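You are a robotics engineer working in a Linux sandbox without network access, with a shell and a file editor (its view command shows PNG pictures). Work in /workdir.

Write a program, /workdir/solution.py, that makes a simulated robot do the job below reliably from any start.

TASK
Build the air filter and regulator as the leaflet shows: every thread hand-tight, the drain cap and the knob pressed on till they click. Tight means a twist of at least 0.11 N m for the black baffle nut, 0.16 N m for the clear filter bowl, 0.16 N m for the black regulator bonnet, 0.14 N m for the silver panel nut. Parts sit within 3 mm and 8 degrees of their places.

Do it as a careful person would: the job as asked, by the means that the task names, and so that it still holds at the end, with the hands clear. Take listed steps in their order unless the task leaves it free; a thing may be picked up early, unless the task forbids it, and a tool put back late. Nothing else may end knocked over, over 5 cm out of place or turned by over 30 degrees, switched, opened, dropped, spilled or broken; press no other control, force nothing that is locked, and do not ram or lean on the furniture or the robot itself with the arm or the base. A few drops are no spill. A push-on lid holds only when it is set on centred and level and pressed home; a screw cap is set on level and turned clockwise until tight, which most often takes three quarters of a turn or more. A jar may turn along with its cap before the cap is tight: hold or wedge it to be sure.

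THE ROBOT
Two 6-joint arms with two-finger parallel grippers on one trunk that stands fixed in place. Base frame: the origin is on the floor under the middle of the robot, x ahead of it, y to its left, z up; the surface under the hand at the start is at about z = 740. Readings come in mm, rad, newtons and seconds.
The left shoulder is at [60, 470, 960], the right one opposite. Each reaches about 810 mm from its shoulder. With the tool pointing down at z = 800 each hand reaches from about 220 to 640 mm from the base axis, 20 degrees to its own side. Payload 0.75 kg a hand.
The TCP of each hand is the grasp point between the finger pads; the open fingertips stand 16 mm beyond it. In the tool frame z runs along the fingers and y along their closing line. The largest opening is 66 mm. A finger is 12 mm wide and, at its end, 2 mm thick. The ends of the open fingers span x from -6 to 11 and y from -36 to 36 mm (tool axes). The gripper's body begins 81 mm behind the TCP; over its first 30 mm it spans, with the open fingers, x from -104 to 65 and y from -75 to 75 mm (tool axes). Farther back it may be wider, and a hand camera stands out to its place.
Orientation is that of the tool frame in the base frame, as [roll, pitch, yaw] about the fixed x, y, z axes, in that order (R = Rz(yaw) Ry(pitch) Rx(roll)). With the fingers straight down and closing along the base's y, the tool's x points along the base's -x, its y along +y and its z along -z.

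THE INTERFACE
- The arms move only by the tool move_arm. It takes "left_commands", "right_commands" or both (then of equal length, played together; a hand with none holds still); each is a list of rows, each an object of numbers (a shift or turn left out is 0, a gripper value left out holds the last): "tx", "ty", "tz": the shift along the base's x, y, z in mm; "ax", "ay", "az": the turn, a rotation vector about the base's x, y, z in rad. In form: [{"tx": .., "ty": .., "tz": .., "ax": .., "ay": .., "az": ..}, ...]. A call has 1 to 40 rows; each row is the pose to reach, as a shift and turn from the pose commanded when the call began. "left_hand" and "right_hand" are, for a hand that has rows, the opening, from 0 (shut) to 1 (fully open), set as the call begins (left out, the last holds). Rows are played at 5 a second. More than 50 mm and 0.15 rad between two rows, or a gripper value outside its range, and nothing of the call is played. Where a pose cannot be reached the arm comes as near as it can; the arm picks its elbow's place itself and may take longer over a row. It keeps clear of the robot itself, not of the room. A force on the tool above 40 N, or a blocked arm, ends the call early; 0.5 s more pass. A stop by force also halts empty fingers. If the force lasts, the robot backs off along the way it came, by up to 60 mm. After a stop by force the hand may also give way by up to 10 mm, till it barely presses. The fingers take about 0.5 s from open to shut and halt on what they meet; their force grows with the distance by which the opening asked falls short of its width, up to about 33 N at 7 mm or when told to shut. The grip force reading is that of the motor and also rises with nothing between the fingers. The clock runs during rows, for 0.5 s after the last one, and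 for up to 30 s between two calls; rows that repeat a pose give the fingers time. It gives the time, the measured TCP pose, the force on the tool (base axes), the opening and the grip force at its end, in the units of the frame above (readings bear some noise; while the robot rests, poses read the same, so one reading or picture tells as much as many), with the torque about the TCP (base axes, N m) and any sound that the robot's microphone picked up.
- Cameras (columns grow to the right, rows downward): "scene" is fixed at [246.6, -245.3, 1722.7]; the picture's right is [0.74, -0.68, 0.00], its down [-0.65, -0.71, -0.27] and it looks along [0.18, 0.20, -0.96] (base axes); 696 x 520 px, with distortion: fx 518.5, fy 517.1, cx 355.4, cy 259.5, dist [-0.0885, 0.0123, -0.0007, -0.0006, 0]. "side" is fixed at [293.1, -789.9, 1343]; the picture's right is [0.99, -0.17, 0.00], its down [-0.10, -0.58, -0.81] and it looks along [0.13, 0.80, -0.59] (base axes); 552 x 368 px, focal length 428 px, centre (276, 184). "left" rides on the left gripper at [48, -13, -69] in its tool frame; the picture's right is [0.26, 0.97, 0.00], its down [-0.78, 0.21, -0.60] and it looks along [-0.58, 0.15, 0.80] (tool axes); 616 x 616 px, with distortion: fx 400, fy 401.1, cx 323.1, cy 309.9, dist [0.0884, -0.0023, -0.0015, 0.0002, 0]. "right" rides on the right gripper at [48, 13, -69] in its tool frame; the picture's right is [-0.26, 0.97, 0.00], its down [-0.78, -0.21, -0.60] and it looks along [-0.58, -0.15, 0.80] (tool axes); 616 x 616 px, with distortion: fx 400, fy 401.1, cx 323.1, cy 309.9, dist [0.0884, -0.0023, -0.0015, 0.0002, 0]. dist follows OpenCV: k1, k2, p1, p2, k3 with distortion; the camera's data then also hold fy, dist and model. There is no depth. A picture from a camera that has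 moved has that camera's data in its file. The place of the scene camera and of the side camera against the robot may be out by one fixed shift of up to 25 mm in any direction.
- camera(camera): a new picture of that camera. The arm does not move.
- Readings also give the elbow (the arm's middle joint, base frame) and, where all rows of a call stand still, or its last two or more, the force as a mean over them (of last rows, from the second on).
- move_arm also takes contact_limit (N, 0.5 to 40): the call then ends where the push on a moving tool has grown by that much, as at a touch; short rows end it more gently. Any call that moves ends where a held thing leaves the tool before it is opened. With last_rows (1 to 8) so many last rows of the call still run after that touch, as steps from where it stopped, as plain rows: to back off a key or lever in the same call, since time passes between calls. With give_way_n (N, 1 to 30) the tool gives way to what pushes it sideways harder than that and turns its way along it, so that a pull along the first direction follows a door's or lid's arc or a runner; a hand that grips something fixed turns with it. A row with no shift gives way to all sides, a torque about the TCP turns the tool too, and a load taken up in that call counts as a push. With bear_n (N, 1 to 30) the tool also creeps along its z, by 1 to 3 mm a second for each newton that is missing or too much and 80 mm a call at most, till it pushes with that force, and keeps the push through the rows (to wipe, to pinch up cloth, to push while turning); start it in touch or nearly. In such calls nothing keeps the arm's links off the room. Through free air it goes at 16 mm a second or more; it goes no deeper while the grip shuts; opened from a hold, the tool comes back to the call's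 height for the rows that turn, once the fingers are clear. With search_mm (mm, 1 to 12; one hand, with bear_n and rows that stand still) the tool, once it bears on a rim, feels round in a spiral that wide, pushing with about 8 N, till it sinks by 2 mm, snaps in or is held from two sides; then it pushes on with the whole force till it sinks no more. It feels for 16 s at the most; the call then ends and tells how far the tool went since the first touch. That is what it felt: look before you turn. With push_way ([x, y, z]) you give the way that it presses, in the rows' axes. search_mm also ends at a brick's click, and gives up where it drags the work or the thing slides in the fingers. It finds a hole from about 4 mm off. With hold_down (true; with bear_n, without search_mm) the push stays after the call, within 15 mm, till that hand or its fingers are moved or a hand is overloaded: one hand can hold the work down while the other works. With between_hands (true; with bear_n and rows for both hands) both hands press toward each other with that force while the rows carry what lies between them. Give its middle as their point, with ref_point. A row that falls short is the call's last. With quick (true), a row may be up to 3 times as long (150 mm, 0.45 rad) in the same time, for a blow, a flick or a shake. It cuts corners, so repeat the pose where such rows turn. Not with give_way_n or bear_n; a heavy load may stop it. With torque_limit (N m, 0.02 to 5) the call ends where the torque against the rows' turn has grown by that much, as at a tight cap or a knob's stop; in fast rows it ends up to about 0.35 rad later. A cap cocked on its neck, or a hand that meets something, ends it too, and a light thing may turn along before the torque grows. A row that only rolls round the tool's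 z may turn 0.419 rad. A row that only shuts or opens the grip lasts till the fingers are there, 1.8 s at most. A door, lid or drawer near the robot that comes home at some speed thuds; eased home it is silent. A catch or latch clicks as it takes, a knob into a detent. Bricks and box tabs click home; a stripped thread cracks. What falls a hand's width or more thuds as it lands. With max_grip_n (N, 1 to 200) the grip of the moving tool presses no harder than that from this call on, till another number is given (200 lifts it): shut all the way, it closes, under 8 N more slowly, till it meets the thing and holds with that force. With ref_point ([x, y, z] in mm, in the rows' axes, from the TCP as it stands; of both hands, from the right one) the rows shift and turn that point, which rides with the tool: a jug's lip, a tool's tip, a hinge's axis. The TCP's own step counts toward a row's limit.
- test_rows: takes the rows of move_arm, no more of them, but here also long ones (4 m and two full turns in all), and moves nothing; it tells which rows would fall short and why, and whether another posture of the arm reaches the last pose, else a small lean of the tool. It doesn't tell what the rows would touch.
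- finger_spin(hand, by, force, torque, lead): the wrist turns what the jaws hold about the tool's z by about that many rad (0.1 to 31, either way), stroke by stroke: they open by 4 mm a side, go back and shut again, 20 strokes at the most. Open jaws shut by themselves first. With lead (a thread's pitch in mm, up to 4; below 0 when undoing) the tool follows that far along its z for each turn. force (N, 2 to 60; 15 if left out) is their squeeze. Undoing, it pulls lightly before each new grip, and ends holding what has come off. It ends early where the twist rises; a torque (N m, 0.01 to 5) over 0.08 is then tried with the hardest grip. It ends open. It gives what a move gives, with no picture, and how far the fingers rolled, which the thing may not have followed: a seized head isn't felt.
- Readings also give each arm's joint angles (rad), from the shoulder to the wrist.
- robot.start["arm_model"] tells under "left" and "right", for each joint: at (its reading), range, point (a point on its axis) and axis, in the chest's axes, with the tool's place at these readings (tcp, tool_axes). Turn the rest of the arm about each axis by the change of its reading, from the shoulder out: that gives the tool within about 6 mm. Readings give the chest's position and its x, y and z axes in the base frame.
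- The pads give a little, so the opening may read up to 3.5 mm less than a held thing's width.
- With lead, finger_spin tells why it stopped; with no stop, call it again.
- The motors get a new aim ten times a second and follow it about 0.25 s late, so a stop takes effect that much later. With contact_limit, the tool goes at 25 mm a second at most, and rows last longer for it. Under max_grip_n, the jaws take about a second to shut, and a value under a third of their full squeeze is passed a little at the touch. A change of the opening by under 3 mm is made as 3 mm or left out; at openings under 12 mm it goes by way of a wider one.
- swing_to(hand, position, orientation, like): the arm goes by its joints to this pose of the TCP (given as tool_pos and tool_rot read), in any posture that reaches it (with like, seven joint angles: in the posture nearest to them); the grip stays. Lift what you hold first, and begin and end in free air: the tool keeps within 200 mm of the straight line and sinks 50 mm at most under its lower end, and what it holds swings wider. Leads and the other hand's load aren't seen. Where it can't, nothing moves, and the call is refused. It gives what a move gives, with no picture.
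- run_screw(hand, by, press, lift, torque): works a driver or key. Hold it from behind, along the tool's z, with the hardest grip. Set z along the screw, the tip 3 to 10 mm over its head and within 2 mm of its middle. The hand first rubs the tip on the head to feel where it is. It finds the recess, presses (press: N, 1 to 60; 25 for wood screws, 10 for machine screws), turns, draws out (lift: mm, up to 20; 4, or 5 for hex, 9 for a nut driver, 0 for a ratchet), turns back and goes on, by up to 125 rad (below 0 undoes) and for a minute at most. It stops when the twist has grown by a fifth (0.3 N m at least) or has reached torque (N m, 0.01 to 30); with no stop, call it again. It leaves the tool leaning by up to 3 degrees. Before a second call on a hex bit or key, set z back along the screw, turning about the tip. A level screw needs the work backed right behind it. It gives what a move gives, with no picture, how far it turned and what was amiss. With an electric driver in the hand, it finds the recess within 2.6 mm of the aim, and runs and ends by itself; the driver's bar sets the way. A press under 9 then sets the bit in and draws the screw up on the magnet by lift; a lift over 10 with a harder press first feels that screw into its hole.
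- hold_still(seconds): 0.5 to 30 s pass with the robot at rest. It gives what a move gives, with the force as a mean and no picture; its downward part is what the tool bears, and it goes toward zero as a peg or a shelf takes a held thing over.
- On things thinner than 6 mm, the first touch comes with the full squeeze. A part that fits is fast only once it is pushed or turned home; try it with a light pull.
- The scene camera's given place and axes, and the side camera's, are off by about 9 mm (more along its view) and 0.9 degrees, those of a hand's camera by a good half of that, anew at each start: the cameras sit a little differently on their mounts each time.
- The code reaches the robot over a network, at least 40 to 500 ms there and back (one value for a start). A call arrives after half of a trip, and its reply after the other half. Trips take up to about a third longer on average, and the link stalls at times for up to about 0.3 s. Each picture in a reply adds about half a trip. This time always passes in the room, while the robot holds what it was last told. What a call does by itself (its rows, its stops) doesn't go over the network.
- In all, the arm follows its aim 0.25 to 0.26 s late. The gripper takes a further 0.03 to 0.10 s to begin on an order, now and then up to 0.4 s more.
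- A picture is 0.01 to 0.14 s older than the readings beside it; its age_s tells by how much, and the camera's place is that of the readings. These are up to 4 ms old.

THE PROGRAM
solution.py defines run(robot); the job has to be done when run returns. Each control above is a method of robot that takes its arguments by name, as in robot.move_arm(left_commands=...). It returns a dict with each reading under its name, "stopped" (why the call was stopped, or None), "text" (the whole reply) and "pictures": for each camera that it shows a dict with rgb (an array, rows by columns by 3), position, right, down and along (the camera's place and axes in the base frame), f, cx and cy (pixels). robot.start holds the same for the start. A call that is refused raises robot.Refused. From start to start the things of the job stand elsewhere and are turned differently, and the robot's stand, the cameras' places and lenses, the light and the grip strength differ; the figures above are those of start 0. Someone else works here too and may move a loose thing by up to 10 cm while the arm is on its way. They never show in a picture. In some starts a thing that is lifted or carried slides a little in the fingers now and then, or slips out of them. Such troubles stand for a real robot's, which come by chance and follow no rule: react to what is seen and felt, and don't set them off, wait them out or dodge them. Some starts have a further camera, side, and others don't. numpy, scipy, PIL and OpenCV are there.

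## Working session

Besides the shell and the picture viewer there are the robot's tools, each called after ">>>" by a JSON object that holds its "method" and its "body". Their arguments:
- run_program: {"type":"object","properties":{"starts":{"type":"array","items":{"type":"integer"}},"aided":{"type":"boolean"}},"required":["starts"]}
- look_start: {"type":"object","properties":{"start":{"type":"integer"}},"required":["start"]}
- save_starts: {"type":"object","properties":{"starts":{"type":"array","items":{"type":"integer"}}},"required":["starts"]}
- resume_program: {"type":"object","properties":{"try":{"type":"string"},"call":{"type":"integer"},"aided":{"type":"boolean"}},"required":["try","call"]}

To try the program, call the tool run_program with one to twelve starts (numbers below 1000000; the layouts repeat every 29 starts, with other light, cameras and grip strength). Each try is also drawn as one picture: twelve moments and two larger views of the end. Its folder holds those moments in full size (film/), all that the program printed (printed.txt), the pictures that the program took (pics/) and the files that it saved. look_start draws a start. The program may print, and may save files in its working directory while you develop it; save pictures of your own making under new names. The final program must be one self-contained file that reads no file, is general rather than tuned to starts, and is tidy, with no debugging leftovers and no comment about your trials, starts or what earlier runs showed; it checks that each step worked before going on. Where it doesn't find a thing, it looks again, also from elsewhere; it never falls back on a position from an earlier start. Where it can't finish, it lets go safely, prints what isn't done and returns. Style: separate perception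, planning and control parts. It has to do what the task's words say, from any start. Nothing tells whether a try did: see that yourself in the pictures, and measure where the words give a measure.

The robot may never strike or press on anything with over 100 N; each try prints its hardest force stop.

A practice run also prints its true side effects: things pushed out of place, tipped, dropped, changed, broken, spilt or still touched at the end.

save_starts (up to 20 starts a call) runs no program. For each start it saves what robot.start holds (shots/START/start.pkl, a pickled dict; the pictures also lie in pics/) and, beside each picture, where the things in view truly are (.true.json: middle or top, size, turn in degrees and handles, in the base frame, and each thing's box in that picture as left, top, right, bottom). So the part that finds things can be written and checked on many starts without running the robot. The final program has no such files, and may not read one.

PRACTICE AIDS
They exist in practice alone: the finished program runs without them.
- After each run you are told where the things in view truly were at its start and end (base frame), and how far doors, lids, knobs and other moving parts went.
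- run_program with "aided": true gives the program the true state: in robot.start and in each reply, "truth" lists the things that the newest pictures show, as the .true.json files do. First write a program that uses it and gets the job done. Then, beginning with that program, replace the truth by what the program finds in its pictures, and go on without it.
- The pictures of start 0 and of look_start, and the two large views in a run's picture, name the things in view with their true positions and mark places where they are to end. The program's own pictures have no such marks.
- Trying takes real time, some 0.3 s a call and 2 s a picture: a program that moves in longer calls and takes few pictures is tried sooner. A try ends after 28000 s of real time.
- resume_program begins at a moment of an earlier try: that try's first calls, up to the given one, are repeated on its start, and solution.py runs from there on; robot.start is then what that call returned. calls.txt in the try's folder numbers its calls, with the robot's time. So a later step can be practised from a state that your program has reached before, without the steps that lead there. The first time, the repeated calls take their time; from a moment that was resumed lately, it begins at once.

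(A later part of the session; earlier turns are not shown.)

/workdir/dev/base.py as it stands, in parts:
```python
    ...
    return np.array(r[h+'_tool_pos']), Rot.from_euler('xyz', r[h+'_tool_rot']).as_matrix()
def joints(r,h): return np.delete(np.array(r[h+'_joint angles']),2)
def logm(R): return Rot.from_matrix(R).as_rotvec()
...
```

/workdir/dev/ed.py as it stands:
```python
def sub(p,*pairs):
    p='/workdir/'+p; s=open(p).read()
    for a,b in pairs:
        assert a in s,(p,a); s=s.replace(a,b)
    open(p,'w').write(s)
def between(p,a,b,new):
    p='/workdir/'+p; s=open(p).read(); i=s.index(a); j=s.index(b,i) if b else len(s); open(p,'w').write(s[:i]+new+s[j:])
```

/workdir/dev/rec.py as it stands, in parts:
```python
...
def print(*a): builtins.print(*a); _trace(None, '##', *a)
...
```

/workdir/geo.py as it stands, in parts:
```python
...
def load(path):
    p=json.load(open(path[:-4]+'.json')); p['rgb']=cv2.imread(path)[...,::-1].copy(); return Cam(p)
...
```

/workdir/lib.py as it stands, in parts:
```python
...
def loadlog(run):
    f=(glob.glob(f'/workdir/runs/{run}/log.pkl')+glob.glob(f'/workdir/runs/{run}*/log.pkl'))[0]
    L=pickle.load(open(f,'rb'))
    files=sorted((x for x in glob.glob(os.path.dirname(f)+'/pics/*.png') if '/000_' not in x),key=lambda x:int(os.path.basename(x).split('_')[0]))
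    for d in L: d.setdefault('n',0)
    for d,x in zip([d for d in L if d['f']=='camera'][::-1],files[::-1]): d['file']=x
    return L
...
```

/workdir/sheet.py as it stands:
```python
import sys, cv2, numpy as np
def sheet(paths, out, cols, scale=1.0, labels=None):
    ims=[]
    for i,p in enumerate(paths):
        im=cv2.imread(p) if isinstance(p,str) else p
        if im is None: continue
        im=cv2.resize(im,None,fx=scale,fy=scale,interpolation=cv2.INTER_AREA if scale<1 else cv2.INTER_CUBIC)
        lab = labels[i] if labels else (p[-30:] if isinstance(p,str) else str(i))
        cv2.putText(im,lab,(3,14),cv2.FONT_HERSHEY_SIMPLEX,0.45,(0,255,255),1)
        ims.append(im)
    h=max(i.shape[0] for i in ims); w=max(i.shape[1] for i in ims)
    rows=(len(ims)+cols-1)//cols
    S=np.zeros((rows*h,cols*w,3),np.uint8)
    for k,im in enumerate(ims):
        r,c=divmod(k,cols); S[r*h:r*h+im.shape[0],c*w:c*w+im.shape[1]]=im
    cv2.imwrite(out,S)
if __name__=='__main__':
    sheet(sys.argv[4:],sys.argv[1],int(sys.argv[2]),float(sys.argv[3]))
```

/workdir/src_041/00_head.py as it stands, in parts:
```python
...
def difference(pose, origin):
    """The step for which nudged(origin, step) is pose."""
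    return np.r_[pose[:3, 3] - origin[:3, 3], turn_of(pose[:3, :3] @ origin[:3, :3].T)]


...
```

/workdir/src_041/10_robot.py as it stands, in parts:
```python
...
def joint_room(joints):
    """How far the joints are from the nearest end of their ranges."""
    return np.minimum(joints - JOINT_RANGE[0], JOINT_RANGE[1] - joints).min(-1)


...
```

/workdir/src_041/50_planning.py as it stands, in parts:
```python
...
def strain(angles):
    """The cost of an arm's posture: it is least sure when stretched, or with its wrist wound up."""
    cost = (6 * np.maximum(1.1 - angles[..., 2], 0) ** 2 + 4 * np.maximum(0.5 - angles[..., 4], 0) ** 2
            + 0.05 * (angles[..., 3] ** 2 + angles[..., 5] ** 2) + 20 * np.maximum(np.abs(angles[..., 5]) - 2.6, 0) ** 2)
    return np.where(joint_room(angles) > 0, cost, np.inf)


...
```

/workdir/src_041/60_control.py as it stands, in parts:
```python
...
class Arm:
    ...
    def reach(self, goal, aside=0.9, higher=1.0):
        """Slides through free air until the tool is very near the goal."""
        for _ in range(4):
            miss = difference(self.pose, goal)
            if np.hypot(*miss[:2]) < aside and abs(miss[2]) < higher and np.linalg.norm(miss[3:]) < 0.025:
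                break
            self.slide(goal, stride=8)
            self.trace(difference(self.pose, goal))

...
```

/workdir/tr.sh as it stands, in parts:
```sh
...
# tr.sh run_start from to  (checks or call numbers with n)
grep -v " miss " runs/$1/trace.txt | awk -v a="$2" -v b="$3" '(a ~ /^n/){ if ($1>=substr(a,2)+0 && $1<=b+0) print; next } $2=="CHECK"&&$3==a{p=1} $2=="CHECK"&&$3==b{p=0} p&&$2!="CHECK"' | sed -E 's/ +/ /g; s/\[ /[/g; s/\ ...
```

```bash
cd /workdir && cat > /tmp/a.py <<'E'
exec(open('lib.py').read())
np.set_printoptions(suppress=True, linewidth=200, precision=1)
D=[];ST=[]
for run in sorted(glob.glob('runs/041_*'))+sorted(glob.glob('runs/040_*')):
    L=pickle.load(open(run+'/log.pkl','rb'))
    T=open(run+'/trace.txt').read().split('\n')
    for i,l in enumerate(T):
        if ' miss ' in l:
            n=int(l.split()[0]); h=l.split()[2]; m=np.array(l[l.index('[')+1:-1].split(),float)
            k=1
            while ' miss ' in T[i-k] and int(T[i-k].split()[0])==n-k: k+=1
            last=not(' miss ' in T[i+1] and int(T[i+1].split()[0])==n+1)
            D.append((L[n]['r'][h+'_joint angles'][3],np.hypot(*m[:2]),m[2],k,last))
        if ' stroke ' in l:
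            n=int(l.split()[0]); h=l.split()[2]
            j=next(j for j in range(n+1,len(L)) if L[j]['k'].get(h+'_hand')==0)
            ST.append((run[5:],l.split()[3],round(L[j]['r'][h+'_joint angles'][3],2),l.split()[-1]))
D=np.array(D)
for a,b in zip((.4,.6,.7,.8,.9,1.1,1.3,1.6,2),(.6,.7,.8,.9,1.1,1.3,1.6,2,3)):
    s=D[(D[:,0]>=a)&(D[:,0]<b)]
    print(a,b,len(s),'aside %.1f z mean %.1f rms %.1f'%(np.sqrt((s[:,1]**2).mean()),s[:,2].mean(),np.sqrt((s[:,2]**2).mean())),'4th',(s[:,3]==4).sum(),'final>2.5:',((s[:,4]==1)&(abs(s[:,2])>2.5)&(s[:,3]==4)).sum(), 'of',int(s[:,4].sum()))
print([x for x in ST if x[2]<.9])
E
python3 - < /tmp/a.py
```

```text
0.4 0.6 24 aside 1.8 z mean 0.8 rms 4.5 4th 4 final>2.5: 3 of 8
0.6 0.7 114 aside 1.2 z mean -0.3 rms 2.3 4th 12 final>2.5: 2 of 52
0.7 0.8 167 aside 1.3 z mean -0.3 rms 1.9 4th 18 final>2.5: 0 of 74
0.8 0.9 116 aside 1.1 z mean -0.6 rms 2.1 4th 6 final>2.5: 2 of 65
0.9 1.1 701 aside 1.1 z mean -0.3 rms 1.6 4th 50 final>2.5: 6 of 464
1.1 1.3 222 aside 1.1 z mean -0.3 rms 1.6 4th 16 final>2.5: 1 of 136
1.3 1.6 136 aside 1.1 z mean -0.2 rms 1.2 4th 8 final>2.5: 0 of 92
1.6 2 197 aside 1.3 z mean -0.1 rms 0.9 4th 19 final>2.5: 0 of 95
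2 3 193 aside 1.2 z mean -0.2 rms 0.7 4th 17 final>2.5: 1 of 96
[('041_start45', 'h9/w22/r14', 0.59, '20'), ('041_start45', 'h9/w22/r14', 0.6, '20'), ('041_start45', 'h52/w50/r14', 0.74, '18'), ('041_start59', 'h32/w52/r14', 0.67, '20'), ('041_start59', 'h4/w46/r14', 0.71, '20'), ('041_start63', 'h9/w22/r14', 0.72, '17'), ('041_start63', 'h32/w52/r14', 0.72, '18'), ('041_start63', 'h52/w50/r14', 0.74, '17'), ('041_start63', 'h4/w46/r14', 0.67, '18'), ('041_start65', 'h9/w22/r14', 0.62, '20'), ('041_start65', 'h32/w52/r14', 0.85, '20'), ('041_start65', 'h52/w50/r14', 0.67, '20'), ('041_start65', 'h4/w46/r14', 0.83, '20'), ('041_start66', 'h9/w22/r14', 0.81, '20'), ('041_start66', 'h52/w50/r14', 0.76, '20'), ('041_start70', 'h9/w22/r14', 0.68, '20'), ('041_start70', 'h32/w52/r14', 0.79, '20'), ('041_start70', 'h52/w50/r14', 0.71, '20'), ('041_start70', 'h4/w46/r14', 0.74, '20'), ('041_start72', 'h32/w52/r14', 0.65, '20'), ('041_start72', 'h4/w46/r14', 0.71, '20'), ('041_start81', 'h9/w22/r14', 0.7, '20'), ('041_start81', 'h52/w50/r14', 0.64, '20'), ('041_start83', 'h9/w22/r14', 0.79, '17'), ('041_start83', 'h32/w52/r14', 0.71, '18'), ('041_start83', 'h52/w50/r14', 0.72, '17'), ('041_start83', 'h4/w46/r14', 0.67, '18'), ('040_start10', 'h9/w22/r14', 0.73, '18'), ('040_start10', 'h52/w50/r14', 0.7, '18'), ('040_start11', 'h9/w22/r14', 0.68, '20'), ('040_start11', 'h32/w52/r14', 0.86, '20'), ('040_start11', 'h52/w50/r14', 0.69, '20'), ('040_start11', 'h4/w46/r14', 0.84, '20'), ('040_start19', 'h9/w22/r14', 0.67, '20'), ('040_start19', 'h32/w52/r14', 0.87, '20'), ('040_start19', 'h52/w50/r14', 0.7, '20'), ('040_start19', 'h4/w46/r14', 0.81, '20'), ('040_start2', 'h32/w52/r14', 0.74, '20'), ('040_start2', 'h52/w50/r14', 0.87, '20'), ('040_start2', 'h4/w46/r14', 0.76, '20'), ('040_start2',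 'h4/w46/r14', 0.77, '20'), ('040_start2', 'h4/w46/r14', 0.74, '20'), ('040_start2', 'h4/w46/r14', 0.76, '20'), ('040_start2', 'h4/w46/r14', 0.77, '20'), ('040_start2', 'h4/w46/r14', 0.75, '20'), ('040_start2', 'h4/w46/r14', 0.76, '20'), ('040_start24', 'h9/w22/r14', 0.69, '20'), ('040_start24', 'h52/w50/r14', 0.62, '20'), ('040_start27', 'h9/w22/r14', 0.76, '17'), ('040_start27', 'h32/w52/r14', 0.58, '20'), ('040_start27', 'h52/w50/r14', 0.58, '18'), ('040_start27', 'h4/w46/r14', 0.58, '20'), ('040_start28', 'h9/w22/r14', 0.89, '20'), ('040_start28', 'h32/w52/r14', 0.7, '20'), ('040_start28', 'h4/w46/r14', 0.72, '20'), ('040_start5', 'h9/w22/r14', 0.73, '17'), ('040_start5', 'h32/w52/r14', 0.73, '18'), ('040_start5', 'h52/w50/r14', 0.74, '17'), ('040_start5', 'h4/w46/r14', 0.69, '18'), ('040_start5', 'h4/w46/r14', 0.69, '18')]
```

```bash
cd /workdir && cat > /tmp/e.py <<'E'
exec(open('dev/ed.py').read())
between('src/50_planning.py','''    cost = (6 * np.maximum(1.1''','''    return np.where(joint_room(angles) > 0''','''    elbow, forearm, wrist, roll = np.moveaxis(angles[..., 2:], -1, 0)
    cost = (6 * np.maximum(1.1 - elbow, 0) ** 2 + 100 * np.maximum(0.8 - elbow, 0) ** 2
            + 4 * np.maximum(0.5 - wrist, 0) ** 2 + 0.05 * (forearm ** 2 + roll ** 2)
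            + 20 * np.maximum(np.abs(roll) - 2.6, 0) ** 2)
''')
sub('src/60_control.py',('''        """Slides through free air until the tool is very near the goal."""
        for _ in range(4):
            miss = difference(self.pose, goal)
''','''        """Slides through free air until the tool is very near the goal, asking less as the tries go on."""
        for slack in (1, 1, 1, 1.3, 1.7, 2, 2.5):
            miss = difference(self.pose, goal) / slack
'''))
E
python3 - < /tmp/e.py; cat src/20_shapes.py | sed -n 1,192p; cat src/30_belief.py
```

```text
# =====================================================================================
# Perception: shapes. Each gives the edges that an eye could see, and says what it hides.
# An outline is an array [n, 3, 3] of point, direction along the edge and way out.
# Lumps are clouds of points whose convex hulls make up the shape.
# A column is a row of x, y, heading, half length, half width, corner radius and top.
# =====================================================================================

def moved_outline(pose, outline):
    outline = outline @ pose[:3, :3].T
    outline[:, 0] += pose[:3, 3]
    return outline


def line_outline(start, end, outward, gap):
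    start, end = np.asarray(start, float), np.asarray(end, float)
    count = int(np.clip(np.linalg.norm(end - start) / gap, 2, 24))
    outline = np.empty((count, 3, 3))
    outline[:, 0] = start + np.outer((np.arange(count) + 0.5) / count, end - start)
    outline[:, 1] = (end - start) / np.linalg.norm(end - start)
    outline[:, 2] = outward
    return outline


def beside(columns, points):
    """How far each point lies outside each column, seen from above."""
    x, y, heading, length, width, rounding, _ = columns.T
    dx, dy = points[..., :1] - x, points[..., 1:2] - y
    along = np.abs(dx * np.cos(heading) + dy * np.sin(heading)) - length + rounding
    across = np.abs(dy * np.cos(heading) - dx * np.sin(heading)) - width + rounding
    return (np.hypot(np.maximum(along, 0), np.maximum(across, 0))
            + np.minimum(np.maximum(along, across), 0) - rounding)


class Turned:
    """A solid of revolution. The profile runs up its outside, in rows of radius, height
    and whether an edge shows there."""

    def __init__(self, profile, pose=None):
        profile = np.array(profile, float)
        self.profile, self.shows = profile[:, :2], profile[:, 2] > 0
        self.pose = np.eye(4) if pose is None else pose
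        self.back = np.linalg.inv(self.pose)
        self.slopes = np.diff(self.profile, axis=0)
        self.normals = unit(self.slopes[:, ::-1] * [1, -1])

    def outline(self, eye, gap):
        eye = apply(self.back, eye)
        pieces = []
        for i in np.flatnonzero(self.shows):
            radius, height = self.profile[i]
            out = unit(self.normals[max(i - 1, 0):i + 1].sum(0))
            angles = np.linspace(0, 2 * np.pi, int(np.clip(6.3 * radius / gap, 10, 48)), False)
            ring = np.c_[np.cos(angles), np.sin(angles), 0 * angles]
            pieces.append(np.stack([ring * radius + UP * height, ring[:, [1, 0, 2]] * [-1, 1, 0],
                                    ring * out[0] + UP * out[1]], 1))
        for (radius, height), (wider, higher), out in zip(self.profile, self.slopes, self.normals):
            if higher < 1.5:
                continue
            cosine = (radius + (eye[2] - height) * wider / higher) / np.hypot(eye[0], eye[1])
            for side in (1, -1) if abs(cosine) < 1 else ():
                way = about_z(np.arctan2(eye[1], eye[0]) + side * np.arccos(cosine))[:, 0]
                start = way * radius + UP * height
                pieces.append(line_outline(start, start + way * wider + UP * higher,
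                                           way * out[0] + UP * out[1], gap))
        return moved_outline(self.pose, np.vstack(pieces))

    def crossings(self, points, eye):
        """How far toward the eye (0 to 1) each point's ray meets each band of the profile."""
        points = apply(self.back, points)
        rays = apply(self.back, eye) - points
        (x, y, z), (dx, dy, dz) = points.T[:, :, None], rays.T[:, :, None]
        radius, height = self.profile[:-1].T
        wider, higher = self.slopes.T
        with np.errstate(all="ignore"):
            flat = (height - z) / dz
            across = (np.hypot(x + flat * dx, y + flat * dy) - radius) / wider
            found = [np.where((higher == 0) & (across >= 0) & (across <= 1), flat, -1)]
            slope = wider / higher
            here = radius + slope * (z - height)
            a = dx * dx + dy * dy - (slope * dz) ** 2
            b = x * dx + y * dy - here * slope * dz
            root = np.sqrt(b * b - a * (x * x + y * y - here * here))
            for share in ((-b - root) / a, (-b + root) / a):
                up = (z + share * dz - height) / higher
                found.append(np.where((up >= 0) & (up <= 1), share, -1))
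        return np.max(found, axis=0)

    def hides(self, points, eye):
        return (self.crossings(points, eye) > 0).any(1)

    @cached_property
    def rings(self):
        """Points round each row of the profile."""
        circle = about_z(np.linspace(0, 2 * np.pi, 20, False))[:, :, 0]
        return apply(self.pose, np.array([circle * radius + UP * height for radius, height in self.profile]))

    @cached_property
    def surface(self):
        """Points spread evenly just above the surface."""
        areas = np.r_[0, np.cumsum(np.linalg.norm(self.slopes, axis=1) * (self.profile[:-1] + self.profile[1:])[:, 0])]
        share, band = np.modf(np.interp((np.arange(400) + 0.5) / 400 * areas[-1], areas, range(len(areas))))
        band = band.astype(int)
        radius, height = (self.profile[band] + share[:, None] * self.slopes[band] + 0.05 * self.normals[band]).T
        return apply(self.pose, about_z(GOLDEN_ANGLE * np.arange(400))[:, :, 0] * radius[:, None] + np.outer(height, UP))

    @cached_property
    def lumps(self):
        return [self.rings[i:i + 2].reshape(-1, 3) for i in np.flatnonzero(self.slopes[:, 1] > 0)]

    def columns(self, pose):
        pose, columns = pose @ self.pose, []
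        axis = pose[:3, 2]
        lying, standing = np.hypot(axis[0], axis[1]), abs(axis[2])
        for (radius, height), (wider, higher) in zip(self.profile, self.slopes):
            if higher > 1:
                radius = max(radius, radius + wider)
                x, y, z = apply(pose, UP * (height + higher / 2))
                columns.append((x, y, np.arctan2(axis[1], axis[0]), higher / 2 * lying + radius * standing,
                                radius, radius * standing, z + higher / 2 * standing + radius * lying))
        return columns


class Block:
    """A box with rounded edges, which show only where they are its outline."""

    def __init__(self, low, high, rounding):
        self.low, self.high = np.array(low, float), np.array(high, float)
        self.rounding = rounding
        self.lumps = [np.array(list(product(*np.linspace(low, high, 5).T)))]

    def outline(self, eye, gap):
        low, high = self.low + self.rounding, self.high - self.rounding
        pieces = [np.empty((0, 3, 3))]
        for axis, first, second in product(range(3), (-1, 1), (-1, 1)):
            along = np.eye(3)[axis]
            faces = np.eye(3)[[(axis + 1) % 3, (axis + 2) % 3]] * [[first], [second]]
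            corner = faces.sum(0)
            start = np.where(corner > 0, high, low)
            view = (eye - start) * (1 - along)
            if np.prod(faces @ view - self.rounding) < 0:
                out = np.cross(along, view)
                out = unit(out * np.sign(out @ corner) + unit(view) * self.rounding)
                start = start + out * self.rounding
                pieces.append(line_outline(start, start + along * (high - low), out, gap))
        return np.vstack(pieces)

    def hides(self, points, eye):
        with np.errstate(all="ignore"):
            a = (self.low + 0.4 * self.rounding - points) / (eye - points)
            b = (self.high - 0.4 * self.rounding - points) / (eye - points)
        return np.maximum(np.minimum(a, b).max(1), 0) < np.minimum(np.maximum(a, b).min(1), 1)

    def columns(self, pose):
        half = (self.high - self.low) / 2
        x, y, top = apply(pose, self.low + half * [1, 1, 2])
        return [(x, y, np.arctan2(pose[1, 0], pose[0, 0]), half[0], half[1], self.rounding, top)]


class Hull:
    """A convex solid, of which only the listed edges (start, end, way out) are looked for."""

    def __init__(self, corners, edges=()):
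        self.corners, self.edges = np.asarray(corners, float), edges
        hull = ConvexHull(self.corners)
        self.triangles, self.faces = self.corners[hull.simplices], np.unique(hull.equations.round(6), axis=0)

    def outline(self, eye, gap):
        return np.vstack([np.empty((0, 3, 3))] + [line_outline(*edge, gap) for edge in self.edges])

    def hides(self, points, eye, margin=0.6):
        outside = points @ self.faces[:, :3].T + self.faces[:, 3] - margin
        leaving = (eye - points) @ self.faces[:, :3].T
        with np.errstate(all="ignore"):
            share = -outside / leaving
        return (np.where(leaving < 0, share, 0).max(1, initial=0)
                < np.where(leaving > 0, share, 1).min(1, initial=1))

    def columns(self, pose):
        return Block(self.corners.min(0), self.corners.max(0), 0).columns(pose)

    @cached_property
    def lumps(self):
        return [self.skin(12)]

    def skin(self, gap):
        """The corners, and points about a gap apart on the edges and faces."""
        shares = np.array(sorted(((a, b, 24 - a - b) for a in range(25) for b in range(25 - a)), key=min)) / 24
        between = np.einsum("sc,tcp->stp", shares, self.triangles).reshape(-1, 3)
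        _, firsts = np.unique(np.floor(between / gap), axis=0, return_index=True)
        return np.vstack([self.corners, between[firsts]])


# =====================================================================================
# Perception: what is believed about the arms, their cameras and the things of the job.
# All are links of one tree whose small errors share a Gaussian; each sighting narrows it.
# =====================================================================================

def cross_matrix(v):
    return np.array([[0, -v[2], v[1]], [v[2], 0, -v[0]], [-v[1], v[0], 0]])


class Belief:
    def __init__(self):
        self.links = []
        self.covariance = np.zeros((0, 0))

    def enter(self, link):
        self.links.append(link)
        self.covariance = np.pad(self.covariance, (0, 6))
        return slice(len(self.covariance) - 6, len(self.covariance))

    def relation(self, viewer, link):
        """How the errors move a link as seen from another, in that one's axes."""
        pose = link.pose
        jacobian = link.jacobian(pose[:3, 3]) - viewer.jacobian(pose[:3, 3])
        return np.kron(np.eye(2), viewer.pose[:3, :3].T) @ jacobian

    def doubt(self, viewer, link):
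        jacobian = self.relation(viewer, link)
        return jacobian @ self.covariance @ jacobian.T

    def absorb(self, viewer, link, sighting):
        total = np.zeros(len(self.covariance))
        for _ in range(3):
            jacobian = self.relation(viewer, link)
            shared = self.covariance @ jacobian.T
            gain = shared @ np.linalg.inv(np.eye(6) + sighting.information @ jacobian @ shared)
            miss = difference(sighting.pose, link.seen_from(viewer)) + jacobian @ total
            step = gain @ (sighting.information @ miss + sighting.pull) - total
            for other in self.links:
                other.correct(step[other.slot])
            total += step
        self.covariance -= gain @ sighting.information @ shared.T
        self.covariance = (self.covariance + self.covariance.T) / 2


class Link:
    """A frame at an offset from its parent, give or take a spread in its own axes."""

    def __init__(self, belief, parent=None, offset=None, spread=0.0, shapes=()):
        self.belief, self.shapes = belief, shapes
        self.slot = belief.enter(self)
        self.put(parent, np.eye(4) if offset is None else offset, spread)

    def put(self, parent, offset, spread):
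        """Forgets what was known of this link and begins anew."""
        self.parent, self.offset, self.correction = parent, offset, np.eye(4)
        self.fade(0.0, spread)

    def fade(self, kept, spread):
        """Keeps a share of the present error and draws the rest anew."""
        covariance = self.belief.covariance
        covariance[self.slot] *= kept
        covariance[:, self.slot] *= kept
        self.loosen(np.sqrt(1 - kept ** 2) * np.asarray(spread))
        self.correction = nudged(np.eye(4), kept * difference(self.correction, np.eye(4)))

    def loosen(self, spread):
        self.belief.covariance[self.slot, self.slot] += np.eye(6) * np.square(spread)

    def hang_on(self, parent):
        """Goes over to another parent, staying where it is and as sure of it as before."""
        pose, covariance = self.pose, self.belief.covariance
        rows = (np.kron(np.eye(2), pose[:3, :3].T)
                @ (self.jacobian(pose[:3, 3]) - parent.jacobian(pose[:3, 3])))
        covariance[self.slot] = rows @ covariance
        covariance[:, self.slot] = covariance @ rows.T
        self.parent, self.offset, self.correction = parent, inverse(parent.pose) @ pose, np.eye(4)

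    def correct(self, step):
        self.correction = self.correction @ frame(step[:3], turn(step[3:]))

    @property
    def pose(self):
        own = self.offset @ self.correction
        return own if self.parent is None else self.parent.pose @ own

    def seen_from(self, viewer):
        return inverse(viewer.pose) @ self.pose

    def jacobian(self, point):
        """How the errors shift and turn a point that rides on this link."""
        jacobian = np.zeros((6, len(self.belief.covariance)))
        link = self
        while link is not None:
            pose = link.pose
            axes = pose[:3, :3]
            jacobian[:, link.slot] = np.block([[axes, cross_matrix(pose[:3, 3] - point) @ axes],
                                               [np.zeros((3, 3)), axes]])
            link = link.parent
        return jacobian


class HandModel:
    """Where a hand and its camera truly are, given what the motors read."""

    STAND_SPREAD = (5, 5, 4, 0.006, 0.006, 0)
    JOINT_SPREADS = [(0, 0, 0, 0.002, 0.002, 0.035), (0, 0, 0, 0.003, 0.035, 0),
                     (0, 0.5, 1, 0.003, 0.035, 0.003), (0.5, 0.5, 1, 0.003, 0, 0.035),
                     (0, 0, 0, 0.003, 0.035, 0), (0, 0, 0, 0.003, 0, 0.035),
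                     (3, 3, 3, 0.01, 0.01, 0)]
    DRIFT = np.repeat([0.5, 0.002], 3)
    JITTER = np.repeat([0.25, 0.001], 3)
    MOUNT_SPREAD = (3.5, 3.5, 6, 0.008, 0.008, 0.008)

    def __init__(self, belief, hand, start):
        self.hand, self.read = hand, read_pose(start, hand)
        self.chain = [Link(belief, None, None, self.STAND_SPREAD)]
        for spread in self.JOINT_SPREADS:
            self.chain.append(Link(belief, self.chain[-1], None, spread))
        self.drift = Link(belief, self.chain[-1], None, self.DRIFT)
        self.tool = Link(belief, self.drift, None, self.JITTER)
        self.pinch = Link(belief, self.tool)
        mount = inverse(self.read) @ Picture(start["pictures"][hand]).given_pose
        self.camera = Link(belief, self.tool, mount, self.MOUNT_SPREAD)
        self.mat_colour = np.full(3, 4.8)
        self.follow(start)

    def steps(self, angles):
        shoulder, *rest = joint_steps(self.hand, angles)
        return [frame(SHOULDER[self.hand]), frame(rotation=shoulder[..., :3, :3]), *rest]

    def follow(self, reply):
        read = read_pose(reply, self.hand)
        moved = np.linalg.norm(difference(read, self.read) * np.repeat([1, 200], 3))
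        if moved > 0:
            self.drift.fade(np.exp(-moved / 150), self.DRIFT)
            self.tool.fade(0.0, self.JITTER)
        self.read, self.angles = read, joints_for(self.hand, read)
        for link, step in zip(self.chain, self.steps(self.angles)):
            link.offset = step
        self.opening = float(reply[self.hand + "_grip_width"])
        self.tool.shapes = finger_shapes(round(self.opening, 1))

    def truly_at(self, angles):
        steps = [step @ link.correction for step, link in zip(self.steps(angles), self.chain)]
        return reduce(np.matmul, steps) @ self.drift.correction

    def angles_for(self, tool):
        """The joint readings at which the tool truly has this pose, or each of these."""
        read = tool @ inverse(self.truly_at(self.angles)) @ self.read
        for _ in range(4):
            angles = joints_for(self.hand, read)
            read = tool_at(self.hand, angles) @ inverse(self.truly_at(angles)) @ tool
        return joints_for(self.hand, read)
```

```bash
cd /workdir && cat src/25_picture.py
```

```text
# =====================================================================================
# Perception: pictures, and fitting a shape's edges to them (poses in the camera's frame)
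# =====================================================================================

class Picture:
    def __init__(self, data):
        self.rgb = np.asarray(data["rgb"])
        axes = np.array([data["right"], data["down"], data["along"]], float).T
        self.given_pose = frame(data["position"], Rotation.from_matrix(axes).as_matrix())
        self.focal = np.array([data["f"], data.get("fy", data["f"])], float)
        self.centre = np.array([data["cx"], data["cy"]], float)
        self.distortion = np.array(data.get("dist", np.zeros(5)), float)
        self.tones = cv2.GaussianBlur((self.rgb / np.float32(255)) ** np.float32(0.7), (0, 0), 0.7)
        self.edge_maps = {}

    def project(self, points):
        depth = np.maximum(points[..., 2], 1e-3)
        x, y = points[..., 0] / depth, points[..., 1] / depth
        k1, k2, p1, p2, k3 = self.distortion
        r2 = np.minimum(x * x + y * y, 3.0)
        gain = 1 + r2 * (k1 + r2 * (k2 + r2 * k3))
        u = x * gain + 2 * p1 * x * y + p2 * (r2 + 2 * x * x)
        v = y * gain + p1 * (r2 + 2 * y * y) + 2 * p2 * x * y
        return np.stack([u, v], -1) * self.focal + self.centre

    def rays(self, pixels):
        flat = (np.asarray(pixels, float).reshape(-1, 1, 2) - self.centre) / self.focal
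        flat = cv2.undistortPoints(flat, np.eye(3), self.distortion).reshape(-1, 2)
        return unit(np.c_[flat, np.ones(len(flat))])

    def contains(self, pixels, border=4):
        size = np.array(self.rgb.shape[1::-1])
        return ((pixels > border) & (pixels < size - 1 - border)).all(-1)

    @cached_property
    def colours(self):
        """Logarithms of red, green and blue."""
        return np.log(cv2.GaussianBlur(self.rgb.astype(np.float32), (0, 0), 0.8) + 6)

    def tones_at(self, pixels):
        pixels = pixels.astype(np.float32)
        return cv2.remap(self.tones, pixels[..., 0], pixels[..., 1], cv2.INTER_LINEAR,
                         borderMode=cv2.BORDER_REPLICATE)

    def edge_map(self, blur):
        """For eight directions: how much each pixel's neighbourhood is like an edge across it."""
        if 0 not in self.edge_maps:
            gx = cv2.Sobel(self.tones, cv2.CV_32F, 1, 0, scale=1 / 8)
            gy = cv2.Sobel(self.tones, cv2.CV_32F, 0, 1, scale=1 / 8)
            xx, yy, xy = (gx * gx).sum(2), (gy * gy).sum(2), (gx * gy).sum(2)
            size = np.sqrt(xx + yy) + 1e-6
            ridge = (size / cv2.dilate(size, np.ones((3, 3), np.uint8))) ** 2
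            strength = np.clip(size / 0.025 - 0.2, 0, 1) * ridge
            angles = np.arange(8) * np.pi / 4
            self.edge_maps[0] = [
                strength * (0.5 + (float(np.cos(a)) * (xx - yy) / 2 + float(np.sin(a)) * xy) / size ** 2) ** 4
                for a in angles]
        if blur not in self.edge_maps:
            window = np.ones((2 * (blur // 2) + 1,) * 2, np.uint8)
            self.edge_maps[blur] = np.array([
                cv2.GaussianBlur(cv2.dilate(layer, window), (0, 0), 0.6 * blur)
                for layer in self.edge_maps[0]])
        return self.edge_maps[blur]

    def edge_likeness(self, pixels, normals, blur):
        layers = self.edge_map(blur)
        layer = np.rint(np.arctan2(normals[..., 1], normals[..., 0]) * 8 / np.pi).astype(int) % 8
        u = np.clip(np.rint(pixels[..., 0]).astype(int), 0, layers.shape[2] - 1)
        v = np.clip(np.rint(pixels[..., 1]).astype(int), 0, layers.shape[1] - 1)
        return layers[layer, v, u]

    def nearest_edges(self, pixels, normals, reach):
        """For each pixel, the offset along its normal to a near, clear edge, and how clear it is."""
        offsets = np.arange(-reach - 1, reach + 1.01, 0.5)
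        line = pixels[:, None] + offsets[:, None] * normals[:, None]
        aside = 1.2 * normals[:, None, ::-1] * [-1, 1]
        tones = sum(self.tones_at(line + k * aside) for k in (-1, 0, 1)) / 3
        slope, offsets = np.linalg.norm(tones[:, 2:] - tones[:, :-2], axis=2), offsets[2:-2]
        before, here, after = slope[:, :-2], slope[:, 1:-1], slope[:, 2:]
        clearness = np.where((here > before) & (here >= after) & (here > 0.01), here / 0.06, 0)
        merit = np.minimum(clearness, 0.9 + 0.1 * clearness) * np.exp(-1.4 * (offsets / reach) ** 2)
        best = np.arange(len(pixels)), merit.argmax(1)
        bend = np.minimum(before[best] - 2 * here[best] + after[best], -1e-9)
        refined = offsets[best[1]] + np.clip(0.25 * (before[best] - after[best]) / bend, -0.5, 0.5)
        return refined, np.minimum(clearness[best], 1)


@dataclass
class Sighting:
    """A fitted pose, with what the picture alone says about it."""
    pose: np.ndarray
    information: np.ndarray
    pull: np.ndarray
    samples: int
    support: float
    surprise: float

    @property
    def merit(self):
        return self.support - 0.004 * self.surprise

    def blurred(self, doubt):
        """The sighting with a doubt of its own, for what the fit may get wrong as a whole."""
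        kept = np.linalg.inv(np.eye(6) + self.information @ doubt)
        return replace(self, information=kept @ self.information, pull=kept @ self.pull)


class EdgeFit:
    """Fits a body to a picture. The blockers are pairs of a shape and its pose."""

    FEWEST_SAMPLES = 14

    def __init__(self, picture, shapes, blockers=(), hides_itself=True, sample_gap=5.0):
        self.picture, self.shapes, self.hides_itself, self.sample_gap = picture, shapes, hides_itself, sample_gap
        self.blockers = [(shape, inverse(pose)) for shape, pose in blockers]

    def blocked(self, points):
        blocked = ~self.picture.contains(self.picture.project(points)) | (points[:, 2] < 20)
        for shape, back in self.blockers:
            blocked[~blocked] = shape.hides(apply(back, points[~blocked]), back[:3, 3])
        return blocked

    def outline(self, pose):
        """The visible edges, in the body's own frame."""
        eye = inverse(pose)[:3, 3]
        gap = self.sample_gap * np.linalg.norm(eye) / self.picture.focal[0]
        outline = np.vstack([shape.outline(eye, gap) for shape in self.shapes])
        outline = outline[~self.blocked(apply(pose, outline[:, 0]))]
        for shape in self.shapes if self.hides_itself else ():
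            outline = outline[~shape.hides(outline[:, 0] + 0.25 * outline[:, 2], eye)]
        return outline

    def colours(self, pose):
        """Colours of the visible surface of a turned body."""
        shape, = self.shapes
        points = apply(pose, shape.surface[~shape.hides(shape.surface, inverse(pose)[:3, 3])])
        columns, rows = np.rint(self.picture.project(points[~self.blocked(points)])).astype(int).T
        return self.picture.colours[rows, columns]

    def linearised(self, outline, pose):
        """The samples' pixels and normals, and how a step of the pose moves the pixels."""
        points, along, _ = moved_outline(pose, outline).transpose(1, 0, 2)
        pixels = self.picture.project(points)
        by_shift = (self.picture.project(points[:, None] + 0.01 * np.eye(3)) - pixels[:, None]) / 0.01
        by_turn = np.cross((points - pose[:3, 3])[:, :, None], by_shift, axis=1)
        normals = unit(np.einsum("nkp,nk->np", by_shift, along))[:, ::-1] * [-1, 1]
        return pixels, normals, np.concatenate([by_shift, by_turn], 1)

    def guesses(self, outline, pose, root):
        """A few promising poses, from ever narrower clouds drawn within the doubt."""
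        pixels, normals, motion = self.linearised(outline[::len(outline) // 160 + 1], pose)
        motion = np.einsum("nkp,kj->jnp", motion, root)
        across = (motion * normals).sum(2)
        sway = across @ across.T / len(pixels)
        reaches = np.sqrt(np.maximum(np.linalg.eigvalsh(sway), 0))
        blurs = [blur for blur in (6, 3, 1) if blur < reaches[-1] * 1.5]
        if not blurs:
            return []
        random = np.random.default_rng(0)
        count = int(np.clip(150 * np.prod(np.maximum(1.5 * reaches / blurs[0], 1)), 500, 12000))
        cloud = 1.3 * random.normal(size=(count, 6))
        for blur in np.repeat(blurs, 2):
            shifts = (cloud @ motion.reshape(6, -1)).reshape(len(cloud), -1, 2)
            merit = (self.picture.edge_likeness(pixels + shifts, normals, blur).mean(1)
                     - 0.004 * np.square(cloud).sum(1))
            order, leaders = np.argsort(-merit)[:1000], []
            while len(order) and len(leaders) < 16:
                leaders.append(cloud[order[0]])
                apart = cloud[order] - leaders[-1]
                order = order[((apart @ sway) * apart).sum(1) > (1.5 * blur) ** 2]
            scatter = np.linalg.cholesky(np.linalg.inv(np.eye(6) * 2 + sway / (0.6 * blur) ** 2))
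            cloud = np.vstack([leaders, np.repeat(leaders, 70, 0)
                               + random.normal(size=(70 * len(leaders), 6)) @ scatter.T])
        return [nudged(pose, root @ leader) for leader in leaders[:3]]

    def refine(self, pose, expected, root):
        for reach in (4, 4, 3, 3, 2, 2):
            if reach != 3:
                outline = self.outline(pose)
            if len(outline) < self.FEWEST_SAMPLES:
                return None
            pixels, normals, motion = self.linearised(outline, pose)
            offsets, clearness = self.picture.nearest_edges(pixels, normals, reach)
            rows = np.einsum("nkp,np->nk", motion, normals)
            swell = np.sign((outline[:, 2] @ pose[:3, :3].T * rows[:, :3]).sum(1))
            rows = np.c_[rows, swell]
            weights = clearness / (1 + (4 * offsets / reach) ** 2) / (1.0 + len(rows) / 200)
            normal = rows.T @ (rows * weights[:, None]) + np.diag([0] * 6 + [1 / 0.25 ** 2])
            right = rows.T @ (weights * offsets)
            information = normal[:6, :6] - np.outer(normal[6, :6], normal[6, :6]) / normal[6, 6]
            pull = right[:6] - normal[6, :6] * right[6] / normal[6, 6]
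            away = difference(pose, expected)
            whitened = np.linalg.solve(np.eye(6) + root.T @ information @ root,
                                       root.T @ (pull + information @ away))
            step = root @ whitened - away
            pose = nudged(pose, step)
        support = np.mean(np.minimum(2.5 * clearness, 1) * np.exp(-(offsets / 1.2) ** 2))
        return Sighting(pose, information, pull - information @ step, len(outline),
                        float(support), float(whitened @ whitened))

    def best(self, expected, doubt):
        """The best fit near the expected pose, or None where too little of the body shows."""
        values, vectors = np.linalg.eigh(doubt)
        root = vectors * np.sqrt(np.maximum(values, 0))
        best, start = None, expected
        for narrowing in (1, 0.25):
            outline = self.outline(start)
            if len(outline) < self.FEWEST_SAMPLES:
                break
            fits = [self.refine(pose, expected, root) for pose in [start] + self.guesses(outline, start, narrowing * root)]
            best = max(filter(None, fits + [best]), key=lambda fit: fit.merit, default=None)
            if best is None or np.linalg.norm(difference(best.pose, start)[:3]) < 10:
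                break
            start = best.pose
        return best
```

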